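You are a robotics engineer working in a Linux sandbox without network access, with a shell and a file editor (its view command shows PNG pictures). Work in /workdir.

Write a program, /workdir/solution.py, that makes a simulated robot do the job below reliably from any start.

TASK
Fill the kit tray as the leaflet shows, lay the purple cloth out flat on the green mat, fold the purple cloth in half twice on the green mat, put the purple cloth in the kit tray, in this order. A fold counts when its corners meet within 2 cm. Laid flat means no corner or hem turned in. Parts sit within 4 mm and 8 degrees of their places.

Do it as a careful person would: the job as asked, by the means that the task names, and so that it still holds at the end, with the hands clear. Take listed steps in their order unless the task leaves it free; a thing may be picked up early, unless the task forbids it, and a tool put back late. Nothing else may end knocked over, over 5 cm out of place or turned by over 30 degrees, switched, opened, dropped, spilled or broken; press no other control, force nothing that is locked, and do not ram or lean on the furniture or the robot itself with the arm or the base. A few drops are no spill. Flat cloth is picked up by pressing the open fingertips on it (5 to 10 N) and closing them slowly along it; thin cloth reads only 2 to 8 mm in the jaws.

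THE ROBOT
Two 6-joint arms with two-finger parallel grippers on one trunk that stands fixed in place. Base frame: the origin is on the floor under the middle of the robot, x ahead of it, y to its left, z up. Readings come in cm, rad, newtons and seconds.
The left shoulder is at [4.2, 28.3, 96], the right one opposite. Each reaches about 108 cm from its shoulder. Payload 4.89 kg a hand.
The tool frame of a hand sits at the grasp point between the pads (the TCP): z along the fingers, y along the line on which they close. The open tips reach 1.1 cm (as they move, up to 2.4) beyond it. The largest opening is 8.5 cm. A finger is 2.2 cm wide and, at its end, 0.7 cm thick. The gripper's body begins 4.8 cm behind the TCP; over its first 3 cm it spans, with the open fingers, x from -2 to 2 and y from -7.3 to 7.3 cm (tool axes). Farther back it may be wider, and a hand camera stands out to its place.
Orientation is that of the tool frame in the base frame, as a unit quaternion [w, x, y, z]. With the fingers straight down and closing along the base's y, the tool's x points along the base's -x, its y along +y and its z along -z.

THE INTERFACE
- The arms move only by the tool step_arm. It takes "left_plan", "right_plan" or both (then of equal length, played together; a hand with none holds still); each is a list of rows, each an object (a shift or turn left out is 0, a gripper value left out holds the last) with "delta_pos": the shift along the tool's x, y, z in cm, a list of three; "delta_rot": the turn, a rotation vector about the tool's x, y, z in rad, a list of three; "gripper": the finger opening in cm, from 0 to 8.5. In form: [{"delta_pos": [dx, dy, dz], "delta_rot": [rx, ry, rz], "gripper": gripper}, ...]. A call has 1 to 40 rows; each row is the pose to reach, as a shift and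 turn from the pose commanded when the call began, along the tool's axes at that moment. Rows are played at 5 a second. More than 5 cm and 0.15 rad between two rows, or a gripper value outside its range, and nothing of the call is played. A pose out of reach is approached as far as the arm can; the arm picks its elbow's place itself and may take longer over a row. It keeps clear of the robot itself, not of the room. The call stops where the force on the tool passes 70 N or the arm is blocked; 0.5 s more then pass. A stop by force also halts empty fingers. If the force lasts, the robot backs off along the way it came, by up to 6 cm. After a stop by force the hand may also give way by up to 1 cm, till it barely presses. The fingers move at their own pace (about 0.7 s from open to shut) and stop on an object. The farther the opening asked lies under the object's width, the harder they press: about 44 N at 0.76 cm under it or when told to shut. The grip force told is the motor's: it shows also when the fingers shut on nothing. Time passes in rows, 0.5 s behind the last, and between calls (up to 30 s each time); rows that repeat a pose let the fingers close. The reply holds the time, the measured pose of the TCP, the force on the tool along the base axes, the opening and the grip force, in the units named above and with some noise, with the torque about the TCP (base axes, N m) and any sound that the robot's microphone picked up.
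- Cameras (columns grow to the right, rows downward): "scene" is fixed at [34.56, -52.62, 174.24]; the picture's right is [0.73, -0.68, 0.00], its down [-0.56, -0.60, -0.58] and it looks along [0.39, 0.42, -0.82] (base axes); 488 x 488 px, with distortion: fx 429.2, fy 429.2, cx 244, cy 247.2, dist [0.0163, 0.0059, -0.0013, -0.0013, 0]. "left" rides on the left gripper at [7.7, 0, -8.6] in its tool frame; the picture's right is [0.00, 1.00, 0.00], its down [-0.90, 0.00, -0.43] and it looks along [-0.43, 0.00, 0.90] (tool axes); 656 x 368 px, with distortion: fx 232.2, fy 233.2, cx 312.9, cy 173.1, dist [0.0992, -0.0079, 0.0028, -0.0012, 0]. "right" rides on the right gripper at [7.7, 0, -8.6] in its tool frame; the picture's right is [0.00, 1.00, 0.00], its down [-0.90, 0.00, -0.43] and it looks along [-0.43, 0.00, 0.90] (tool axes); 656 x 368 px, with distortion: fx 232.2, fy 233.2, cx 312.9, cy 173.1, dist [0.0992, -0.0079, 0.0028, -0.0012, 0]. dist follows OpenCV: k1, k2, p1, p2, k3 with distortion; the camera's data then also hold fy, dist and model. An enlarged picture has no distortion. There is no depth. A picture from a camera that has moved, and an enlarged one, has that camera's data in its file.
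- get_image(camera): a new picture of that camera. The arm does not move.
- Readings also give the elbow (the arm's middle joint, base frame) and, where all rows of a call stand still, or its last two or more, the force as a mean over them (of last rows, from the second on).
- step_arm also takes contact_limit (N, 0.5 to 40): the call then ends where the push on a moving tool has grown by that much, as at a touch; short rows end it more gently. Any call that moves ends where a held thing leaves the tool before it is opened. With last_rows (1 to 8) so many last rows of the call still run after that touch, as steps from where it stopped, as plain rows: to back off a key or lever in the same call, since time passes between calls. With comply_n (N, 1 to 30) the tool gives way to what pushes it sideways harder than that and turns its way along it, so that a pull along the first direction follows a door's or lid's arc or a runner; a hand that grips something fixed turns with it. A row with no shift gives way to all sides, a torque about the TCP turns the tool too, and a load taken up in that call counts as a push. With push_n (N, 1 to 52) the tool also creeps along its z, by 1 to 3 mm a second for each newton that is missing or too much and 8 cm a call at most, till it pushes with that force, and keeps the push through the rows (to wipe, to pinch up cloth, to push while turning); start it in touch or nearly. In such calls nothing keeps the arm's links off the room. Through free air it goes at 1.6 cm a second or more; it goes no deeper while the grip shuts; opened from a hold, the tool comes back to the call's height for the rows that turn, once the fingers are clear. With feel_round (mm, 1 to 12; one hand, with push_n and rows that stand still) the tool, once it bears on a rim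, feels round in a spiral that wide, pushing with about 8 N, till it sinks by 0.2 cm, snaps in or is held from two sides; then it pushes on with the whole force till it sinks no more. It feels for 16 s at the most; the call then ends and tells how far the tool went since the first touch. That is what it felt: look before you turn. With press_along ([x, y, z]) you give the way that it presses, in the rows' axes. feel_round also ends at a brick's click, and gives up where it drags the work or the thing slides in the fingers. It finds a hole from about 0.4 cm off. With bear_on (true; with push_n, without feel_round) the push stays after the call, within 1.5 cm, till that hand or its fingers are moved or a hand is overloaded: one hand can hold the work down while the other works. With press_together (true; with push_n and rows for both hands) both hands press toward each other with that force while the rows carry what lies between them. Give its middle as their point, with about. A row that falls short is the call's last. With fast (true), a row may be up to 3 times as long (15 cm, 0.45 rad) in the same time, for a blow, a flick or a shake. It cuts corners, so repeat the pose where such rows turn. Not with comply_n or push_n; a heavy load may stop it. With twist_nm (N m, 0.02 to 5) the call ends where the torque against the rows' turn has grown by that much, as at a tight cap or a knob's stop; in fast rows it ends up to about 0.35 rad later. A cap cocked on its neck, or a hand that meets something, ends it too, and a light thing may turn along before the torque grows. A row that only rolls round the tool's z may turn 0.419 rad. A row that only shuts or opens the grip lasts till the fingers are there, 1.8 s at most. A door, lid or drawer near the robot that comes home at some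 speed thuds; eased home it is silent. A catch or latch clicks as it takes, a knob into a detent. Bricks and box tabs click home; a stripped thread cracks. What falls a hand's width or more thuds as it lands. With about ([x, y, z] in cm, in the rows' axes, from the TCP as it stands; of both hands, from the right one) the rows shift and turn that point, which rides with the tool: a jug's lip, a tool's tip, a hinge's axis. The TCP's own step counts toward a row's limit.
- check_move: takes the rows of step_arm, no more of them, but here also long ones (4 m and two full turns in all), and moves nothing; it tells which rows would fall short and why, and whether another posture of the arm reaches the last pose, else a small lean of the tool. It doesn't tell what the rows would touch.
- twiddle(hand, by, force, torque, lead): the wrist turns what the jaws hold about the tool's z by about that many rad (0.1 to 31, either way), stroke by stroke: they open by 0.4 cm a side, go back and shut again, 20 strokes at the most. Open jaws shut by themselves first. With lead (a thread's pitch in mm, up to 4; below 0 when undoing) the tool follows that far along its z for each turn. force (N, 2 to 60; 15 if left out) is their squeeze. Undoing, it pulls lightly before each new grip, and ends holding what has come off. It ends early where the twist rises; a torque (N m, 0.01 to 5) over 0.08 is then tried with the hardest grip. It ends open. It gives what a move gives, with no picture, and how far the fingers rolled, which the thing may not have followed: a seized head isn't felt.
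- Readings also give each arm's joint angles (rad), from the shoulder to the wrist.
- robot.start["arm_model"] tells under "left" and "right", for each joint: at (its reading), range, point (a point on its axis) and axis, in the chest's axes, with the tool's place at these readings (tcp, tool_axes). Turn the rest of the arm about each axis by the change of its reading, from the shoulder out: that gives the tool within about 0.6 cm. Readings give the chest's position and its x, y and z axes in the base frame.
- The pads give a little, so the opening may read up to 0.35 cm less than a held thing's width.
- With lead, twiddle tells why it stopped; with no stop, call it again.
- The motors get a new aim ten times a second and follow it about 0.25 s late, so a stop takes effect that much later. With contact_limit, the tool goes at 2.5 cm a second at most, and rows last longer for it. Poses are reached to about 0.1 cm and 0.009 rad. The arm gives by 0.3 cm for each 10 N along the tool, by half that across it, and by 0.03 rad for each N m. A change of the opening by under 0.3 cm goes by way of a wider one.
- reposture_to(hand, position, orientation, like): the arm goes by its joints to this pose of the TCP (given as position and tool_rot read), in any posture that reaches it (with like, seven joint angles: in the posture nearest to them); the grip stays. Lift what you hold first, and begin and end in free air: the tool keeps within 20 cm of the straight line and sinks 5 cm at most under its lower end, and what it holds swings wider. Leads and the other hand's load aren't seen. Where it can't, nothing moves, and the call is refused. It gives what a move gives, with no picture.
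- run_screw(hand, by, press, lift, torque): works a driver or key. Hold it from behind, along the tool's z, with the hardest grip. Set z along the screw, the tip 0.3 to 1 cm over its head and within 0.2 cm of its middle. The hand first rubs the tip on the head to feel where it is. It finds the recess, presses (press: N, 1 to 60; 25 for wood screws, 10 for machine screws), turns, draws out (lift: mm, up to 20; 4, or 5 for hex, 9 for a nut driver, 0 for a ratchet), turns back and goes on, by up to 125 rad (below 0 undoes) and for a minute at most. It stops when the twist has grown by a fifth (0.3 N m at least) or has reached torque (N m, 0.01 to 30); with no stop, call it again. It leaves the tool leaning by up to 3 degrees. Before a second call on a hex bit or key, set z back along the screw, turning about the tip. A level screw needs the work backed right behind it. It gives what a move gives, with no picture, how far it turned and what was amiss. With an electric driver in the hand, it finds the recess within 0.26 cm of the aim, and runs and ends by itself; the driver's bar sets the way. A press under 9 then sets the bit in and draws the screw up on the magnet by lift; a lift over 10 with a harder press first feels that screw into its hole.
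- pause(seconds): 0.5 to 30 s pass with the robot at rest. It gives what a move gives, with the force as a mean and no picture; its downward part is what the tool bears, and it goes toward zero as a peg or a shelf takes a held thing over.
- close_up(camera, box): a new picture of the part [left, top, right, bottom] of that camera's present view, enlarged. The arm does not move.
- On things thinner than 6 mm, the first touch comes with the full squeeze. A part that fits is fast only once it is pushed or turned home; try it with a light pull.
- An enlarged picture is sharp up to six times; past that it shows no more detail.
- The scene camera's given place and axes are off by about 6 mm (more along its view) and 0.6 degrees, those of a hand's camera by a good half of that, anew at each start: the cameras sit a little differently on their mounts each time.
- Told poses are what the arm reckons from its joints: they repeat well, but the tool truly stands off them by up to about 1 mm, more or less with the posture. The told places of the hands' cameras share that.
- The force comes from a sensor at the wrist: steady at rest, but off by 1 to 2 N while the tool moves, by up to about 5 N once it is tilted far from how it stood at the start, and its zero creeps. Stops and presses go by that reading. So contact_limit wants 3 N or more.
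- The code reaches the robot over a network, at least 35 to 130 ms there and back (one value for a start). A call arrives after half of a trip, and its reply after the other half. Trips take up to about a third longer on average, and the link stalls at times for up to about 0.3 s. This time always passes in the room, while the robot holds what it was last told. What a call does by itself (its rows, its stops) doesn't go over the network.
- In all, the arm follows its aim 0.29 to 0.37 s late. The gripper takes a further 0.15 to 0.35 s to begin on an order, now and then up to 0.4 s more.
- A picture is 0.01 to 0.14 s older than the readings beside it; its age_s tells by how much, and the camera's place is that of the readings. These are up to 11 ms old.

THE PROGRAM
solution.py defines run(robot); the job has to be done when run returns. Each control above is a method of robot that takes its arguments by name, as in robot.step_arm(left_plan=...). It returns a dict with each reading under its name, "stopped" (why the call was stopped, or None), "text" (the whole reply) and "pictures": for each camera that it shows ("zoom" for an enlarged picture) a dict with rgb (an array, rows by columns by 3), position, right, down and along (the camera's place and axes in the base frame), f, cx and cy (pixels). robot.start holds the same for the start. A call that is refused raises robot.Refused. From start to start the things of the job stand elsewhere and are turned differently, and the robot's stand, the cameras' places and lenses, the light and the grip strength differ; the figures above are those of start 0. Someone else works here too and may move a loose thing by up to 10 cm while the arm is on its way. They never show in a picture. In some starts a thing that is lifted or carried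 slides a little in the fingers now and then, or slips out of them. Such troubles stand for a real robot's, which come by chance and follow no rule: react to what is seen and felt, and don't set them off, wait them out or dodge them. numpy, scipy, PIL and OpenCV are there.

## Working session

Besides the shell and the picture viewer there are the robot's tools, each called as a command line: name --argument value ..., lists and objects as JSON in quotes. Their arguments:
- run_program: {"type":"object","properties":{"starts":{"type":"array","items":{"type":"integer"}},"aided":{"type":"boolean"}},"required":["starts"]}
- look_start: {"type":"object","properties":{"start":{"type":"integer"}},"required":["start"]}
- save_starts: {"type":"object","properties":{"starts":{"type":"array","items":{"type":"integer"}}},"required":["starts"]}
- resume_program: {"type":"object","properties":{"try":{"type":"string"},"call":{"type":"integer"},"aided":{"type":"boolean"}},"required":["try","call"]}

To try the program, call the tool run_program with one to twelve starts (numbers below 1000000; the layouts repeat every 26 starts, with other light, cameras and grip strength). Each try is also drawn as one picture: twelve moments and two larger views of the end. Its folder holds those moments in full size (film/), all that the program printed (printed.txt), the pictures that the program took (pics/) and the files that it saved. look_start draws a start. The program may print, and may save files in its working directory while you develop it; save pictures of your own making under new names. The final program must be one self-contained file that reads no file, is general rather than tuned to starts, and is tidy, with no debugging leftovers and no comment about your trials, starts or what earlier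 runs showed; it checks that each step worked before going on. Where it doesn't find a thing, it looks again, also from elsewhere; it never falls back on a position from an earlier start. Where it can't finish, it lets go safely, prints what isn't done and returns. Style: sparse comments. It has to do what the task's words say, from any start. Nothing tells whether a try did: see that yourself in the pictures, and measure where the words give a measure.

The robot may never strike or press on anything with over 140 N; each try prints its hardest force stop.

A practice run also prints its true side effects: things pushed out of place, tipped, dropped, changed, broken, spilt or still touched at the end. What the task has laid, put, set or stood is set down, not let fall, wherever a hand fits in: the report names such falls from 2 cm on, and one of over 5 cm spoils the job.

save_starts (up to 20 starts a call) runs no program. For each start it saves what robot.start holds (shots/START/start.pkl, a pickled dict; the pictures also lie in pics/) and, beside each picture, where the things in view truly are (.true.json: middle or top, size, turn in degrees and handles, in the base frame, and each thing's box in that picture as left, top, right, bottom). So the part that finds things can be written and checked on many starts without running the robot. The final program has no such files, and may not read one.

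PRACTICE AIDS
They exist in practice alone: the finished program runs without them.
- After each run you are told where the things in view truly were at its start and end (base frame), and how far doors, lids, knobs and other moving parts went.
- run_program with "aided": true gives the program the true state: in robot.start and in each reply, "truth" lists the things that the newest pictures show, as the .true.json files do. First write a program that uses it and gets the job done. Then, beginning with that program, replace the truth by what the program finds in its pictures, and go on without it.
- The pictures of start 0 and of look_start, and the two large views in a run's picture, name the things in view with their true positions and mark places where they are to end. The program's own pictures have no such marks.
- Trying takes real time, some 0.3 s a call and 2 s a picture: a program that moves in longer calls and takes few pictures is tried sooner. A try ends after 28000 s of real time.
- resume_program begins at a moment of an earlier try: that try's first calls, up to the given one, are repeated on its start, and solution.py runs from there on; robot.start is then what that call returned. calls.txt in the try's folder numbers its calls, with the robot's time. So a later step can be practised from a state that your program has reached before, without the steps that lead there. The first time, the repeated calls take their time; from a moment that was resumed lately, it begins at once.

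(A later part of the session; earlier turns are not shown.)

```bash
cd /workdir && cat src/cloth_act.py
```

```text
SIDE, SLIDE_INSET = 29.5, 6.0
PINCH, THINNEST = 4.0, 0.145


def tip_goal(tip, rot, grip=None):
    return tip - tip_offset(rot), rot, grip


def bell(excess, width):
    return np.exp(-(max(excess, 0) / width) ** 2)


def side_middle(outline, angle):
    """The middle of the side that faces a heading."""
    corners = outline.quad()[0]
    middles = (corners + np.roll(corners, 1, 0)) / 2
    return middles[np.argmax((middles - corners.mean(0)) @ heading(angle)[:2])]


class ClothHands:
    """Looking at the cloth, pinching it up, carrying it and letting it go."""

    def __init__(self, kit):
        self.kit, self.body, self.mat, self.level, self.edge = kit, kit.body, kit.mat.foot[:2], kit.level + MAT_SIZE[2], kit.edge
        self.where, self.taken = self.mat + [0, 25], []
        self.random = np.random.default_rng(0)

    def tip(self, hand):
        return self.body.p(hand) + tip_offset(self.body.r(hand))

    def yaw(self, hand):
        return pose_angles(self.body.r(hand))[0]

    def carried(self, hand, tip, yaw):
        reach = self.body.reach[hand]
        rot = reach.leaning(tip, yaw, ahead=TIP, spare=1.0)
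        return tip_goal(tip, down_pose(yaw, 0.95, reach.bearing(tip)) if rot is None else rot)

    def clearance(self, goals):
        """The least distance between the arms along both hands' goals."""
        return min(gap(*[self.body.reach[hand].spheres(*goal[:2]) for hand, goal in zip(HANDS, both)]) for both in zip(goals["left"], goals["right"]))

    def withdraw(self):
        body = self.body
        low = [hand for hand in HANDS if self.tip(hand)[2] < self.level + 13]
        if low:
            body.move({hand: [self.carried(hand, at(self.tip(hand) - 4 * body.r(hand)[:, 2], self.level + 14), self.yaw(hand))[:1] + (None, None)] for hand in low}, speed=24)
        body.go("right", REST["right"], down_pose(), speed=24)

    def look(self, name="look"):
        body = self.body
        self.withdraw()
        outline = None
        for y in (None, None, -5, 45, 20):
            spot = np.array([self.mat[0] - 12, np.clip(self.where[1] if outline or y is None else y, -5, 45), self.level + 42])
            while not body.reach["left"].allows(spot, down_pose()):
                spot[0] -= 1
            body.go("left", spot, down_pose(), 8.5, speed=24)
            outline = cloth_outline(body.picture("left"), self.level + 0.1)
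            if outline is not None:
                self.where = outline.centre
                if abs(np.clip(self.where[1], -5, 45) - spot[1]) < 12:
                    break
        if outline is None:
            raise Stuck("the purple cloth was not found")
        return self.look_closely("left", outline, name)

    def look_closely(self, hand, outline, name):
        body = self.body
        camera = body.close_up(hand, np.column_stack([outline.points, np.full(len(outline.points), self.level)]), 14)
        outline = cloth_outline(camera, self.level + 0.1) or outline
        t = self.truth = truth(body, 'purple cloth')  #DBG
        self.picture = camera, outline, np.array([self.mat[0] - 2, outline.centre[1]])  #DBG
        q, off = outline.quad()  #DBG
        say(body, name, t['own_corners'], t['lies_open'], t['top_z'], 'area', round(outline.area), 'off', round(off, 2), 'sides', np.round(np.linalg.norm(q - np.roll(q, 1, 0), axis=1), 2).tolist(), 'flaws', np.round(outline.flaws(), 2).tolist(), hands=[])  #DBG
        return outline

    def note(self, name, marks=()):  #DBG
        save(name, draw_outline(*self.picture, marks=marks, own=self.truth['own_corners'], half=25))  #DBG

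    def pinch_poses(self, hand, point, ridge, offs=(0, 15, -15, 30, -30, 45, -45, 60, -60), splays=(0.0,)):
        """(cost, orientation) of the ways to pinch up a ridge that runs along a heading."""
        reach, tip, found = self.body.reach[hand], at(point, self.level), []
        for off in np.radians(offs):
            for yaw in (wrap(ridge + off), wrap(ridge + off + np.pi)):
                if abs(yaw) > 2.3:
                    continue
                ahead = yaw if np.cos(yaw - reach.bearing(tip)) > 0 else yaw + np.pi
                for splay in splays:
                    rot = reach.leaning(tip + 5 * UP, yaw, ahead + np.pi * (splay < 0), least=abs(splay), most=0.8, ahead=TIP, spare=1.0)
                    if rot is not None and reach.allows(tip - tip_offset(rot), rot) and self.kit.room(placed(hand_shape(4.5), tip - tip_offset(rot), rot)) > 0.3:
                        found.append((abs(off) + 1.5 * np.arccos(-rot[2, 2]), rot))
        return found

    def press(self, hands, force):
        body = self.body
        for hand in hands:
            free = body.force(hand)
            for _ in range(4):
                body.step(**{hand + "_plan": [{}] * 3}, push_n=force)
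                if (free - body.force(hand)) @ body.r(hand)[:, 2] > 0.55 * force:
                    break

    def come_down(self, grips, opening, height=0.6):
        """Bring the fingertips over their points; False if the way is barred."""
        goals = {hand: [tip_goal(at(point, self.level + z), rot, opening) for z in (10, 4)] for hand, (point, rot) in grips.items()}
        for hand in grips:
            if np.linalg.norm(self.tip(hand)[:2] - grips[hand][0]) < 4 and self.tip(hand)[2] < self.level + 10:
                goals[hand][0] = goals[hand][1]
        return not (self.body.move(goals, speed=24)
                    or self.body.move({hand: [tip_goal(at(point, self.level + height), rot)] for hand, (point, rot) in grips.items()}, speed=12))

    def pinch(self, grips):
        """Pinch the cloth up at (point, orientation) for each hand; False if the way down is barred."""
        body = self.body
        if not self.come_down(grips, PINCH):
            say(body, 'barred')  #DBG
            return False
        self.press(grips, 6)
        plans = {hand + "_plan": [{"gripper": PINCH * max(1 - i / 12, 0), "delta_pos": [0.03 * (i % 2) * (i < 12), 0, 0]} for i in range(1, 16)] for hand in grips}
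        if body.step(**plans, push_n=6):
            body.step(**{hand + "_plan": [{"gripper": 0.0}] for hand in grips})
        body.move({hand: [(body.p(hand) + 2 * UP, None, 0.0)] for hand in grips}, speed=6)
        say(body, 'pinched', [np.round(np.degrees([pose_angles(r)[0], np.arccos(-r[2, 2])])).tolist() for _, r in grips.values()], hands=grips)  #DBG
        return True

    def holding(self, hands=HANDS):
        return [hand for hand in hands if 0.03 < self.body.opening(hand) < 2.0]

    def pinch_firmly(self, grips, inwards):
        """Pinch, and where a hand holds less than a fold try again a little farther in."""
        thin, self.taken = list(grips), [point for point, _ in grips.values()]
        for deeper in (0, 0.7, 1.5):
            if not self.pinch({hand: (grips[hand][0] + deeper * inwards[hand], grips[hand][1]) for hand in thin}):
                return []
            thin = [hand for hand in thin if not THINNEST < self.body.opening(hand) < 2.0]
            if not thin:
                break
        return self.holding(grips)

    def carry(self, goals, **options):
        stopped = self.body.move(goals, **options)
        if stopped:  #DBG
            say(self.body, 'carry')  #DBG
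        if len(self.holding(goals)) < len(goals) or (stopped and "contact_limit" not in options):
            raise Slipped

    def let_go(self, hands, opening=4.5):
        body = self.body
        if hands:
            body.step(**{hand + "_plan": [{"gripper": opening}] for hand in hands})
            body.move({hand: [(body.p(hand) - 5 * body.r(hand)[:, 2], None, None)] for hand in hands}, speed=12)

    def draw_out(self, hand):
        """Hang the cloth from one hand and draw it out along the table."""
        side, x, lane = OUTWARD[hand], self.mat[0] - 3, self.mat[1] - (0 if hand == "left" else -6)
        yaw = np.clip(self.yaw(hand), -1.0, 1.0)
        start = self.tip(hand)
        path = [self.carried(hand, at(start, max(start[2], self.level + (20 if start[1] > self.mat[1] - 22 else 40))), self.yaw(hand))]
        path += [self.carried(hand, np.array([x, lane + side * y, self.level + z]), yaw) for y, z in ((-14, 44), (-15, 40), (-5, 32), (12, 12), (27, 1.5))]
        self.carry({hand: path}, speed=20)
        self.let_go([hand])
        self.where = np.array([x, lane + side * 10])

    def set_down(self):
        """After a mishap, put whatever still hangs from the hands back on the table."""
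        body, held = self.body, self.holding()
        say(body, 'set down', held)  #DBG
        if len(held) == 2:
            middle = (self.tip("left") + self.tip("right")) / 2
            body.move({hand: [(body.p(hand) + at(self.mat - [5, 0], z) - middle, None, None) for z in (max(middle[2], self.level + 5), self.level + 3)] for hand in held}, speed=15)
            return self.let_go(held)
        for hand in set(HANDS) - set(held):
            body.move({hand: [(body.p(hand) + 6 * UP, None, 4.5), (REST[hand], down_pose(), None)]}, speed=24)
        for hand in held:
            try:
                self.draw_out(hand)
            except Slipped:
                body.go(hand, *self.carried(hand, at(self.mat - [5, 0], self.level + 3), 0.0))
                self.let_go([hand])


class Spreader(ClothHands):
    """Opens the cloth out: whatever trails when it is drawn over the table is one of its corners."""

    def __init__(self, kit):
        super().__init__(kit)
        self.trail, self.released, self.failed = None, [], []
        self.best, self.stale, self.slides, self.rubs, self.misses = 0.0, 0, 0, [], 0

    def corner_chance(self, tip, outline):
        shape = bell(tip.angle - 1.70, 0.3) * bell(tip.close - 2.0, 0.4) * bell(1.4 - tip.angle, 0.4)
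        if self.trail is None:
            return 0.6 * shape
        depths = outline.points @ self.trail
        trailing = np.clip((-tip.inward @ self.trail - 0.4) / 0.25, 0, 1) * np.clip(((tip.point @ self.trail - depths.min()) / np.ptp(depths) - 0.4) / 0.2, 0, 1)
        return 0.55 * shape + 0.45 * trailing

    def doubt(self, point):
        return 0.6 * sum(np.linalg.norm(point - failed) < 4 for failed in self.failed)

    def usable_tips(self, outline):
        tips = [tip for tip in outline.tips if tip.point[0] > self.edge + 1.0 and (tip.point + 2.8 * tip.inward)[0] > self.edge + 2.5]
        for tip in tips:
            tip.chance, tip.grip = self.corner_chance(tip, outline), tip.point + 2.8 * tip.inward
        return tips

    def pairs(self, outline):
        """(worth, first, second) for the places, in counter-clockwise order, that may share a hem."""
        tips, found = self.usable_tips(outline), []
        couples = [(first, second) for first in tips for second in tips if first is not second]
        for tip in tips:
            for way in (1, -1):
                end = outline.straight_run(tip, way) if tip.chance > 0.4 else None
                if end is not None and end.point[0] > self.edge + 3:
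                    end.chance, end.grip = 0.0, end.point + 2.0 * end.inward
                    couples.append((tip, end)[::way])
        for first, second in couples:
            length, off = np.linalg.norm(second.point - first.point), outline.between(first, second)
            if length < 14 or off.max() > 4:
                continue
            straight, share = bell(np.abs(off).max() - 0.5, 1.2), min(length / SIDE, 1.0)
            worth = first.chance * second.chance * (1.7 * (1 - straight) + 3.0 * straight * bell(abs(length - SIDE + 0.2) - 1.2, 1.5))
            worth += max(first.chance, second.chance) * (0.4 + 0.9 * straight * share) + 0.4 * share
            worth -= 0.25 * max(length - SIDE - 2, 0) + 0.12 * off.max() + self.doubt(first.grip) + self.doubt(second.grip)
            if len(self.released) == 2 and all(min(np.linalg.norm(tip.grip - point) for point in self.released) < 7 for tip in (first, second)):
                worth -= 1.2
            found.append((worth + self.random.normal(0, 0.05), first, second))
        return sorted(found, key=lambda pair: -pair[0])

    def plan_pair(self, first, second):
        """The cheapest way to take two places with the two hands, or None."""
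        best = None
        for tips, way in (((second, first), 1), ((first, second), -1)):
            swing = wrap(np.pi / 2 - angle_of(tips[0].grip - tips[1].grip))
            if abs(swing) > 1.9:
                continue
            options = []
            for hand, tip in zip(HANDS, tips):
                poses = self.pinch_poses(hand, tip.grip, angle_of(tip.inward), splays=(0.0, 0.4, -0.4, 0.7))
                poses = [(cost + 0.5 * max(abs(pose_angles(rot)[0] + swing) - 0.8, 0), rot) for cost, rot in poses]
                options.append(sorted(poses, key=lambda pose: pose[0])[:14])
            half = np.linalg.norm(tips[0].grip - tips[1].grip) / 2
            for cost, rots in sorted(((a[0] + b[0], (a[1], b[1])) for a in options[0] for b in options[1]), key=lambda both: both[0]):
                grips = {hand: (tip.grip, rot) for hand, tip, rot in zip(HANDS, tips, rots)}
                first_yaws = np.array([pose_angles(rot)[0] for rot in rots])
                yaws = np.clip(first_yaws + swing, -2.0, 2.0)
                if (self.clearance({hand: [tip_goal(at(point, self.level), rot)] for hand, (point, rot) in grips.items()}) > 1.5
                        and self.clearance(self.lift_path(at((tips[0].grip + tips[1].grip) / 2, self.level + 7), np.pi / 2 - swing, half, first_yaws, yaws)) > 0.5):
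                    cost += 0.4 * abs(swing) + 0.3 * (way < 0)
                    if best is None or cost < best.cost:
                        square = [wrap(-OUTWARD[hand] * np.pi * (2 + way) / 4 - angle_of(tip.inward) - swing) for hand, tip in zip(HANDS, tips)]
                        best = SimpleNamespace(cost=cost, grips=grips, way=way, yaws=yaws, square_yaws=np.clip(yaws + np.clip(square, -1.2, 1.2), -2.0, 2.0),
                                               inwards={hand: tip.inward for hand, tip in zip(HANDS, tips)})
                    break
        return best

    def pair_path(self, stations):
        """Both hands' goals for stations of (middle, heading to the left hand, half span, yaws)."""
        return {hand: [self.carried(hand, middle + OUTWARD[hand] * half * heading(angle), yaws[k]) for middle, angle, half, yaws in stations] for k, hand in enumerate(HANDS)}

    def lift_path(self, low, angle, half, first_yaws, yaws):
        hang = at(self.mat - [10, 0], self.level + 32)
        return self.pair_path([(low + t * (hang - low), angle + t * (np.pi / 2 - angle), half, first_yaws + t * (yaws - first_yaws)) for t in (0.33, 0.67, 1.0)])

    def pair_now(self):
        left, right = self.tip("left"), self.tip("right")
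        return (left + right) / 2, np.pi / 2 + wrap(angle_of(left - right) - np.pi / 2), np.linalg.norm(left - right) / 2, np.array([self.yaw(hand) for hand in HANDS])

    def shake_out(self, outline):
        choices = []
        for tip in self.usable_tips(outline):
            worth = 3 * tip.chance + np.linalg.norm(tip.point - outline.centre) / 10 - 2 * self.doubt(tip.grip) + self.random.normal(0, 0.1)
            for hand in HANDS:
                choices += [(0.4 * cost + 0.2 * abs(pose_angles(rot)[0]) + 0.5 * (hand == "right") - worth, hand, tip, rot)
                            for cost, rot in self.pinch_poses(hand, tip.grip, angle_of(tip.inward))]
        for point in [] if choices else 0.6 * outline.points[::20] + 0.4 * outline.centre:
            tip = SimpleNamespace(grip=point, inward=unit(outline.centre - point))
            if point[0] > self.edge + 2 and outline.inside(point) > 0:
                choices += [(cost + 2 * self.doubt(point) - 0.2 * outline.inside(point), hand, tip, rot) for hand in HANDS for cost, rot in self.pinch_poses(hand, point, 0.0, (0, 45, 90, -45))]
        if not choices:
            raise Stuck("the purple cloth is out of reach")
        _, hand, tip, rot = min(choices, key=lambda choice: choice[0])
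        self.note('one', [tip.grip])  #DBG
        if hand == "right":
            self.body.go("left", REST["left"], down_pose(), speed=24)
        if not self.pinch_firmly({hand: (tip.grip, rot)}, {hand: tip.inward}):
            self.failed.append(tip.grip)
            return self.let_go([hand])
        self.draw_out(hand)
        self.trail, self.released, self.failed = np.array([0.0, -OUTWARD[hand]]), [], []

    def spread(self, plan):
        """Lift the cloth by two places, draw it taut between them and pull it over the table."""
        body = self.body
        held = self.pinch_firmly(plan.grips, plan.inwards)
        if len(held) < 2:
            self.failed += [point for hand, (point, _) in plan.grips.items() if hand not in held]
            return self.let_go(HANDS)
        middle, angle, half, yaws = self.pair_now()
        half -= 0.3
        goals = self.lift_path(middle + 5 * UP, angle, half, yaws, plan.yaws)
        self.carry({hand: [(body.p(hand) + 5 * UP, None, None)] + goals[hand] for hand in HANDS}, speed=18)
        self.carry({hand: [(body.p(hand) + OUTWARD[hand] * (20 - half) * heading(np.pi / 2), None, None)] for hand in HANDS}, speed=2.5, contact_limit=4)
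        half = self.pair_now()[2] - 0.4
        whole = 22.5 < 2 * half < 27
        yaws = plan.square_yaws if whole else plan.yaws
        say(body, 'taut', round(half * 2, 1), truth(body, 'purple cloth')['own_corners'], hands=[])  #DBG

        def draw(path):
            goals = self.pair_path([(np.array([x, self.mat[1], self.level + z]), np.pi / 2, half, yaws) for x, z in path])
            if self.clearance(goals) < 0:
                say(body, 'too close', round(2 * half, 1))  #DBG
                self.let_go(["right"])
                raise Slipped
            self.carry(goals, speed=15)

        edge = self.edge
        if plan.way > 0:
            end = edge + 17 if whole else next((x for x in np.arange(edge + 34, edge + 17, -1) if self.both_reach(x, half, yaws)), edge + 17)
            draw([(edge - 4.5, 31), (edge - 4.5, 20), (edge + 4.5, 9), (edge + 12.5, 4), (end, 3)])
        else:
            far = next((x for x in np.arange(edge + 34, edge + 22, -1) if self.both_reach(x, half, yaws, 30, 0.95)), edge + 22)
            if whole:
                draw([(far, 31), (far - 1, 28), (far - 7, 24.5), (edge + 5, 3)])
            else:
                draw([(far - 6, 40), (far, 36), (far - 3, 29), (far - 9, 24.5), (far - 19, 15), (edge - 5, 4), (edge, 7), (edge + 8, 3)])
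        say(body, 'laid', plan.way, whole)  #DBG
        self.trail, self.released, self.failed = np.array([-plan.way, 0.0]), [self.tip(hand)[:2] for hand in HANDS], []
        self.let_go(HANDS, 5.0)
        self.where = self.mat

    def both_reach(self, x, half, yaws, height=3, most=0.65):
        return all(self.body.reach[hand].leaning(np.array([x, self.mat[1] + OUTWARD[hand] * half, self.level + height]), yaw, most=most, ahead=TIP, spare=1.0) is not None
                   for hand, yaw in zip(HANDS, yaws))

    def slide(self, start, ahead, end, new_ahead):
        """Pull the cloth along under one hand's pressed tips, turning a heading into another."""
        body, options = self.body, []
        for hand in HANDS:
            for turned in (0, np.pi):
                yaws, reach = wrap(ahead + turned) + np.array([0, wrap(new_ahead - ahead)]), body.reach[hand]
                back = np.pi * (np.cos(yaws[1] - reach.bearing(end)) < 0)
                for lean in np.arange(0, 0.9, 0.03):
                    rots = [down_pose(yaw, lean, yaw + back) for yaw in yaws]
                    if all(reach.allows(at(point, self.level + z) - tip_offset(rot), rot, 1.0) for point, rot in zip((start, end), rots) for z in (0, 4)):
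                        options.append((lean + 0.1 * abs(yaws[1]) + 0.05 * (hand == "right"), hand, rots))
                        break
        if not options:
            return
        _, hand, rots = min(options, key=lambda option: option[0])
        if hand == "right":
            body.go("left", REST["left"], down_pose(), speed=24)
        if self.come_down({hand: (start, rots[0])}, 8.0, 0.3):
            self.press([hand], 8)
            body.go(hand, body.p(hand) + at(end - start, 0) + tip_offset(rots[0]) - tip_offset(rots[1]), rots[1], speed=5, push_n=8)
            say(body, 'slid', np.round(end - start), round(np.degrees(np.arccos(-rots[0][2, 2]))), hands=[hand])  #DBG
            body.go(hand, body.p(hand) - 4 * body.r(hand)[:, 2], speed=10)
        self.released = [point + end - start for point in self.released]
        self.where = self.mat

    def centre_on_mat(self, first, second):
        """Slide the cloth by the hem between two corners, given counter-clockwise, to its place on the mat."""
        outward = angle_of(second - first) - np.pi / 2
        square, start = outward - wrap(outward, np.pi / 2), (first + second) / 2 - SLIDE_INSET * heading(outward)[:2]
        self.note('slide', [start])  #DBG
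        self.slide(start, outward, self.mat - [1.0, 0] + (SIDE / 2 - SLIDE_INSET) * heading(square)[:2], square)

    def pull_in(self, outline):
        """If the cloth hangs over the table's edge and its far side is no use, slide it on."""
        if outline.points[:, 0].min() > self.edge + 0.7:
            return False
        corners = [outline.points[np.argmax(outline.points @ [1, side])] for side in (-1, 1)]
        width, depth = np.linalg.norm(corners[0] - corners[1]), np.mean(corners, 0)[0] - self.edge
        square = abs(width - SIDE) < 1.5 and outline.area > 0.93 * width * min(depth, SIDE) and outline.quad()[1] < 2.5
        if width < 16 or depth > 31 or not (square or self.trail is None or self.trail[0] < 0):
            return False
        self.centre_on_mat(*corners)
        return True

    def on_mat(self, outline):
        return np.abs(outline.points - self.mat).max() < 17.6

    def recentre(self, outline):
        corners = outline.quad()[0]
        k = np.argmax([(corners[k - 1] + corners[k]) @ (self.mat - outline.centre) for k in range(4)])
        self.centre_on_mat(corners[k - 1], corners[k])

    def iron(self, pin, way):
        """Hold the cloth with one fingertip and wipe the other outward along a heading; the tool tilts so that the first bears more."""
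        body, openings = self.body, np.linspace(0.6, 6.6, 16)
        options = [(cost + 0.05 * (hand == "right"), hand, rot) for hand in HANDS for cost, rot in self.pinch_poses(hand, pin + 3 * heading(way)[:2], way + np.pi / 2, (0, 15, -15))]
        if not options:
            return
        _, hand, rot = min(options, key=lambda option: option[0])
        sign, rot = np.sign(rot[:, 1] @ heading(way)), turn(-0.035 * heading(way + np.pi / 2)) @ rot
        if hand == "right":
            body.go("left", REST["left"], down_pose(), speed=24)
        if self.come_down({hand: (pin, rot)}, openings[0], 0.3):
            self.press([hand], 6)
            rows = [{"gripper": float(width), "delta_pos": [0, float(sign * (width - openings[0]) / 2), float(tip_reach(openings[0]) - tip_reach(width))]} for width in openings[1:]]
            body.step(**{hand + "_plan": rows}, push_n=6)
            say(body, 'ironed', np.round(np.degrees([way, np.arccos(-rot[2, 2])])), hands=[hand])  #DBG
            body.go(hand, body.p(hand) - 4 * body.r(hand)[:, 2], speed=10)

    def untidy_corners(self, outline):
        """(quarter of the cloth, corner) of the corners that look amiss and have not been ironed yet."""
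        amiss = (outline.flaws() > 0.6) | (corner_shades(outline.camera, outline, self.level + 0.1) > 0.17)
        found = [(tuple(corner > outline.centre), corner) for corner in outline.quad()[0][amiss]]
        return [(quarter, corner) for quarter, corner in found if quarter not in self.rubs]

    def is_flat(self, outline):
        return outline.area > 0.95 * SIDE ** 2 and np.abs(outline.sides() - SIDE).max() < 1.2 and outline.flaws().max() < min(0.68 + 0.06 * self.misses, 0.95)

    def smooth_out(self, outline):
        """Draw a nearly flat cloth over the table's edge, so that what is turned in hangs out or trails, and iron its corners; False if that is no use."""
        corners, off = outline.quad()
        lengths = outline.sides()
        if outline.area < 0.78 * SIDE ** 2 or off > 3 or lengths.min() < 22 or lengths.max() > SIDE + 2:
            return False
        short = SIDE - lengths[np.argsort(np.abs(corners - np.roll(corners, 1, 0))[:, 0])[2:]].min()
        untidy = self.untidy_corners(outline) if outline.area > 0.93 * SIDE ** 2 else []
        log('   smooth', round(short, 1), np.round(outline.flaws(), 2), np.round(corner_shades(outline.camera, outline, self.level + 0.1), 2))  #DBG
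        if not self.is_flat(outline) and self.rubs.count("near") < 1 + (short > 1.2):
            self.rubs.append("near")
            way = angle_of(side_middle(outline, np.pi) - side_middle(outline, 0))
            self.slide(side_middle(outline, np.pi) - 7 * heading(way)[:2], way, np.array([self.edge + 2.5, self.mat[1]]), np.pi)
            self.trail = None
            log('   op NEAR')  #DBG
            return True
        for quarter, corner in untidy:
            self.rubs.append(quarter)
            way = angle_of(corner - outline.centre)
            self.iron(corner - 6.0 * heading(way)[:2], way)
            log('   op IRON')  #DBG
        self.misses += outline.area > 0.93 * SIDE ** 2 and not untidy
        return bool(untidy)

    def open_further(self, outline):
        """One step toward a flat cloth."""
        if self.slides < 2 and self.pull_in(outline):
            self.slides += 1
            return
        self.slides = 0
        if self.smooth_out(outline):
            return
        self.best, self.stale, self.rubs = max(self.best, outline.area), 0 if outline.area > self.best + 25 else self.stale + 1, []
        choice = None
        if self.stale < 4 and (self.trail is not None or outline.area > 0.6 * SIDE ** 2):
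            for worth, first, second in self.pairs(outline)[:6]:
                plan = self.plan_pair(first, second) if choice is None or worth > choice[0] else None
                log('   pair', round(worth, 2), np.round([first.chance, second.chance], 2), np.round(first.point), np.round(second.point), plan and round(plan.cost, 2))  #DBG
                if plan is not None and worth - 0.25 * plan.cost > (0.2 if choice is None else choice[0]):
                    choice = worth - 0.25 * plan.cost, plan
        if choice is None:
            self.best, self.stale = 0.0, 0
            self.shake_out(outline)
        else:
            self.note('two' + '-+'[choice[1].way > 0], [point for point, _ in choice[1].grips.values()])  #DBG
            self.spread(choice[1])
```

```bash
cd /workdir && cat src/fold.py
```

```text
FOLD_BIAS, FOLD_HEIGHT, OVERHANG, SPLAY, FLAP, JAWS = 0.2, 18.0, 3.0, 0.2, 1.45, 7.5
EDGE_PATH = ((-2.5, 18), (-2.5, 9), (4, 5), (11, 3), (17.5, 1.2))
# The lower fingertip's way: how far before the table's edge, how high, the tool's pitch and the opening.
APPROACH = ((6, 18, 0.7, JAWS), (5, 4, 0.25, JAWS), (3.5, -5.0, 0.05, JAWS))
SCOOP = [(back, z, 0, JAWS) for back, z in ((-1.6, -5.0), (-1.6, -4.2), (-0.7, -3.45), (0.55, -3.25), (1.1, -2.2), (1.5, -0.8), (1.3, 0.1))]
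SHUT = [(1.3 - 0.07 * k, 0.1 + 0.02 * k, 0, JAWS * (1 - k / 10)) for k in range(1, 11)]
BRUSH = ((0, 1.4, 0.8), (0, 1.5, 1.6), (0, 1.6, 2.4), (0, 1.7, 3.0), (0, 1.7, 3.0), (0.8, 2.3, 3.0), (2.6, 1.7, 3.0), (3.5, 2.2, 3.0), (3.5, 4, 3.0))
RIM_PATH = ((-4, 26), (-4, 18), (-3, 13), (2, 11.5), (7, 9), (11, 5.5), (13.5, 3), (15, 1.6))


def jaw_goal(tip, rot, pitch=0.0, grip=None):
    """The pose, pitched forward from rot, that has the tip of the lower finger at a point."""
    finger = [0, -(grip or 0) / 2 * np.sign(rot[2, 1]), tip_reach(grip or 0)]
    rot = turn(pitch * heading(np.pi / 2)) @ rot
    return tip - rot @ finger, rot, grip


def far_corners(outline):
    """The two far corners, the left one first."""
    corners = outline.quad()[0]
    return np.array(sorted(corners[np.argsort(corners[:, 0])[2:]], key=lambda corner: -corner[1]))


def far_heading(outline):
    return angle_of(side_middle(outline, 0) - side_middle(outline, np.pi))


class Folder(Spreader):
    """Folds the cloth and stows it. Once it is double it is taken at the table's edge, where a finger gets under all its layers."""

    def is_folded(self, outline, times, floor=0.0):
        """Whether the whole cloth lies there after so many folds with its corners together."""
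        level = self.level + floor + 0.25 * times
        outline = cloth_outline(outline.camera, level)
        excess = np.sort(outline.sides()) - SIDE / np.array([2, 2, times, times])
        if abs(excess).max() < 3: log('   folded', times, round(outline.quad()[1], 2), np.round(excess, 2), round(darkest_line(outline, level), 2))  #DBG
        return outline.quad()[1] < 0.38 + 0.26 * times and -1.1 < excess.min() and excess.max() < 0.85 and darkest_line(outline, level) < 0.09 + 0.06 * times

    def fold_once(self, outline):
        """Lift the cloth by its middle line and lay it down double; the table's edge sweeps its hems back, so that none rolls under."""
        body, ends = self.body, [side_middle(outline, OUTWARD[hand] * np.pi / 2) for hand in HANDS]
        line, grips = angle_of(ends[0] - ends[1]), {}
        for hand, end in zip(HANDS, ends):
            point, yaw = end + (FOLD_BIAS * heading(line + np.pi / 2) - OUTWARD[hand] * 2.2 * heading(line))[:2], line - np.pi * (hand == "left")
            poses = [rot for _, rot in self.pinch_poses(hand, point, yaw, (0,)) if abs(wrap(pose_angles(rot)[0] - yaw)) < 0.1]
            if not poses:
                self.recentre(outline)
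                return False
            grips[hand] = point, poses[0]
        self.note('fold', [point for point, _ in grips.values()])  #DBG
        if len(self.pinch_firmly(grips, {hand: -OUTWARD[hand] * heading(line)[:2] for hand in HANDS})) < 2:
            self.let_go(HANDS, 4.0)
            return False
        self.carry({hand: [(body.p(hand) + (self.level + FOLD_HEIGHT - self.tip(hand)[2]) * UP, None, None)] for hand in HANDS}, speed=12)
        self.carry({hand: [(body.p(hand) + 2 * OUTWARD[hand] * heading(line), None, None)] for hand in HANDS}, speed=1.5, contact_limit=3)
        middle, angle, half, _ = self.pair_now()
        say(body, 'hanging', round(2 * half - np.linalg.norm(grips['left'][0] - grips['right'][0]), 2), truth(body, 'purple cloth')['own_corners'])  #DBG
        path = [np.array([self.edge + x, self.mat[1], self.level + z]) for x, z in EDGE_PATH]
        stations = [(middle + t * (path[0] - middle), t * (np.pi / 2 - angle)) for t in (0.25, 0.5, 0.75)] + [(point, np.pi / 2 - angle) for point in path]
        self.carry({hand: [tip_goal(point + OUTWARD[hand] * (half - 0.25) * heading(angle + swing), turn(swing * UP) @ body.r(hand)) for point, swing in stations] for hand in HANDS}, speed=10)
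        say(body, 'laid double')  #DBG
        self.let_go(HANDS, 4.0)
        self.where = self.mat
        return True

    def to_edge(self, outline, length, lane):
        """Slide the cloth until its near end hangs over; gives its outline then, or None."""
        way = far_heading(outline) + np.pi
        self.slide(side_middle(outline, np.pi) - SLIDE_INSET * heading(way)[:2], way, np.array([self.edge + SLIDE_INSET - OVERHANG, lane]), np.pi)
        for _ in range(3):
            outline = self.look('edge')
            self.note('edge')  #DBG
            corners = far_corners(outline)
            excess = length - OVERHANG - (corners[:, 0] - self.edge)
            log('   excess', np.round(excess, 2))  #DBG
            if np.abs(excess).max() < 0.8:
                return outline
            if outline.quad()[1] > 2.5 or np.abs(excess).max() > 12:
                break
            way = far_heading(outline)
            start = corners.mean(0) - (SLIDE_INSET if excess.mean() > 0 else length - 2 * SLIDE_INSET) * heading(way)[:2]
            self.slide(start, way, start + [excess.mean(), 0], 0.0)
        return None

    def jaw_pose(self, hand, y, splay):
        """The flattest orientation, with one finger above the other, in which a hand reaches the table's edge."""
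        toward = -OUTWARD[hand] * splay
        for lean in np.arange(1.2, 0.7, -0.03):
            rot = down_pose(toward - OUTWARD[hand] * np.pi / 2, lean, toward)
            if all(self.body.reach[hand].allows(*jaw_goal(np.array([self.edge - back, y, self.level + z]), rot, pitch, grip)[:2]) for back, z, pitch, grip in (*APPROACH, *SCOOP, SHUT[-1])):
                return rot
        raise Stuck("the table's edge is out of reach")

    def clamp(self, lines, splay=0.0):
        """Scoop up the overhanging end at a y for each hand; gives their orientations, or None if one holds nothing."""
        body, rots = self.body, {hand: self.jaw_pose(hand, y, splay) for hand, y in lines.items()}

        def follow(stations, spare=0.0, **options):
            return body.move({hand: [jaw_goal(np.array([self.edge - back - spare, y + OUTWARD[hand] * 0.3 * max(z, 0), self.level + z]), rots[hand], pitch, grip)
                                     for back, z, pitch, grip in stations] for hand, y in lines.items()}, **options)

        for spare, approach in ((0, APPROACH), (0.4, APPROACH[-1:])):
            if not follow(approach) and not follow(SCOOP, spare, speed=2.5, contact_limit=6):
                follow(SHUT)
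                body.step(**{hand + "_plan": [{"gripper": 0.0}] for hand in lines})
                say(body, 'clamped', truth(body, 'purple cloth')['own_corners'], hands=lines)  #DBG
                if len(self.holding(lines)) == len(lines):
                    return rots
                follow(SHUT[::-1])
                break
            say(body, 'no scoop', hands=lines)  #DBG
        say(body, 'no clamp', hands=lines)  #DBG
        follow(APPROACH[::-1])
        return None

    def drawn_back(self, hand, end, way):
        """How far the far hem now lies short of a point, as the raised hand sees it."""
        outline = cloth_outline(self.body.picture(hand), self.level + 0.1)
        if outline is not None:
            along, across = (outline.points - end) @ way, (outline.points - end) @ [-way[1], way[0]]
            hem = along[(np.abs(across) < 1.0) & (np.abs(along) < 3.0)]
            if len(hem):
                return -np.median(hem)
        return 0.0

    def fold_again(self, outline):
        """Turn the strip to lie toward the robot and carry its near end over on to the far one; False if it was not taken."""
        body, lane = self.body, np.clip(0, self.mat[1] - 8, self.mat[1] + 8)
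        if np.ptp(outline.points[:, 1]) > np.ptp(outline.points[:, 0]):
            self.slide(outline.quad()[0].mean(0), far_heading(outline), np.array([self.edge + 18, lane]), np.pi / 2)
            outline = self.look('turned')
        outline = self.to_edge(outline, SIDE, lane)
        if outline is None:
            return False
        way, across = heading(far_heading(outline))[:2], heading(far_heading(outline) + np.pi / 2)[:2]
        ends = {hand: corner - OUTWARD[hand] * 1.8 * across for hand, corner in zip(HANDS, far_corners(outline))}
        free = {hand: (end[0] - self.edge + SHUT[-1][0]) / way[0] for hand, end in ends.items()}
        starts = {hand: ends[hand] - free[hand] * way for hand in HANDS}
        spans = {hand: 2 * free[hand] - SIDE - FLAP for hand in HANDS}
        rots = self.clamp({hand: start[1] for hand, start in starts.items()}, SPLAY)
        if rots is None:
            return False
        last = next((pitch for pitch in np.arange(1.8, 0.4, -0.04) if all(
            body.reach[hand].allows(*jaw_goal(at(starts[hand] + (spans[hand] + 5) * way, self.level + z), rots[hand], pitch)[:2]) for hand in HANDS for z in (1, 6))), 0.4)

        def arc(angles):
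            self.carry({hand: [jaw_goal(at(starts[hand] + spans[hand] * (1 - np.cos(angle)) / 2 * way, self.level + 1.3 + 10 * np.sin(angle)), rots[hand], min(0.8 * angle, last))
                               for angle in angles] for hand in HANDS}, speed=8)

        arc(np.linspace(0.1, np.pi / 2, 7))
        for hand in HANDS:
            spans[hand] -= 2 * self.drawn_back(hand, ends[hand], way)
        say(body, 'top', round(last, 2), np.round([[free[h], ends[h][0], (2 * free[h] - SIDE - FLAP - spans[h]) / 2] for h in HANDS], 2).tolist(), truth(body, 'purple cloth')['own_corners'])  #DBG
        arc(np.linspace(np.pi / 2, np.pi, 7)[1:])
        say(body, 'laid over', truth(body, 'purple cloth')['own_corners'])  #DBG
        body.move({hand: [jaw_goal(at(starts[hand] + (spans[hand] + ahead) * way, self.level + z), rots[hand], last, grip) for ahead, z, grip in BRUSH] for hand in HANDS}, speed=4)
        say(body, 'brushed', truth(body, 'purple cloth')['own_corners'], hands=[])  #DBG
        return True

    def stow(self, outline):
        """Take the folded cloth by its fold and draw it over the rim into the tray; False if it was not taken."""
        body, outline = self.body, self.to_edge(outline, SIDE / 2, outline.centre[1])
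        if outline is None:
            return False
        body.go("left", REST["left"], down_pose(), speed=24)
        tray, y = self.kit.locate("tray"), outline.centre[1] - 1.0
        rots = self.clamp({"right": y})
        if rots is None:
            return False
        self.carry({"right": [jaw_goal(np.array([self.edge + x, y, self.level + z]), rots["right"], pitch) for x, z, pitch in ((0, 4, 0.5), (3, 10, 1.0), (8, 17, 1.2), (8, 26, 1.2))]}, speed=10)
        say(body, 'hanging', truth(body, 'purple cloth')['own_corners'], hands=['right'])  #DBG
        save('hang', zoom_at(body, 'scene', self.tip('right') - 8 * UP, 14).rgb)  #DBG
        yaw = wrap(tray.yaw + np.pi / 2 - 0.3, np.pi) + 0.3
        way = heading(yaw - np.pi / 2)
        rim = tray([0, COMPARTMENT, FLOOR]) - TRAY_SIZE[0] / 2 * way
        self.carry({"right": [self.carried("right", rim + s * way + z * UP, yaw) for s, z in RIM_PATH]}, speed=10)
        say(body, 'stowed', round(np.degrees(yaw)), truth(body, 'purple cloth')['own_corners'], hands=['right'])  #DBG
        self.let_go(["right"], 3.0)
        self.where = tray.foot[:2]
        return True

    def in_tray(self):
        tray = self.kit.locate("tray")
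        outline = cloth_outline(self.body.picture("right"), self.level + 0.1)
        if outline is None:
            return False
        outline = self.look_closely("right", outline, 'in tray')
        self.note('tray')  #DBG
        return self.is_folded(outline, 2, FLOOR) and np.abs((outline.points - tray([0, COMPARTMENT, 0])[:2]) @ tray.axes[:2, :2]).max() < 10.9

    def advance(self, outline, folds):
        """Take the next step with the cloth, which has had so many folds; gives their new number, 3 once it is in the tray."""
        if self.is_flat(outline) and not self.untidy_corners(outline):
            self.trail, self.released, self.failed, self.best, self.stale = None, [], [], 0.0, 0
            if self.on_mat(outline):
                self.rubs = []
                return int(self.fold_once(outline))
            self.recentre(outline)
        elif folds == 1 and self.is_folded(outline, 1):
            self.note('once')  #DBG
            return 1 + self.fold_again(outline)
        elif folds == 2 and self.is_folded(outline, 2) and self.on_mat(outline):
            self.note('twice')  #DBG
            return 2 if not self.stow(outline) else 3 * self.in_tray()
        elif folds and outline.points[:, 0].min() < self.edge + 1 and outline.quad()[1] < 1.5:
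            start = side_middle(outline, 0) - [SLIDE_INSET, 0]
            self.slide(start, 0.0, start + [7, 0], 0.0)
            return folds
        else:
            if folds and STOP_ON_FAIL:  #DBG
                self.note('failed')  #DBG
                raise Stuck("fold failed")  #DBG
            self.open_further(outline)
        return 0

    def finish(self, folds=0):
        for _ in range(90):
            try:
                folds = self.advance(self.look(), folds)
            except (Slipped, self.body.robot.Refused):
                self.set_down()
                folds, self.trail, self.released, self.failed = 0, None, [], self.failed + self.taken
            if folds == 3:
                return
            if time.time() - T0 > LIMIT and not folds:  #DBG
                break  #DBG
        raise Stuck("the purple cloth is not folded and in the tray")
```

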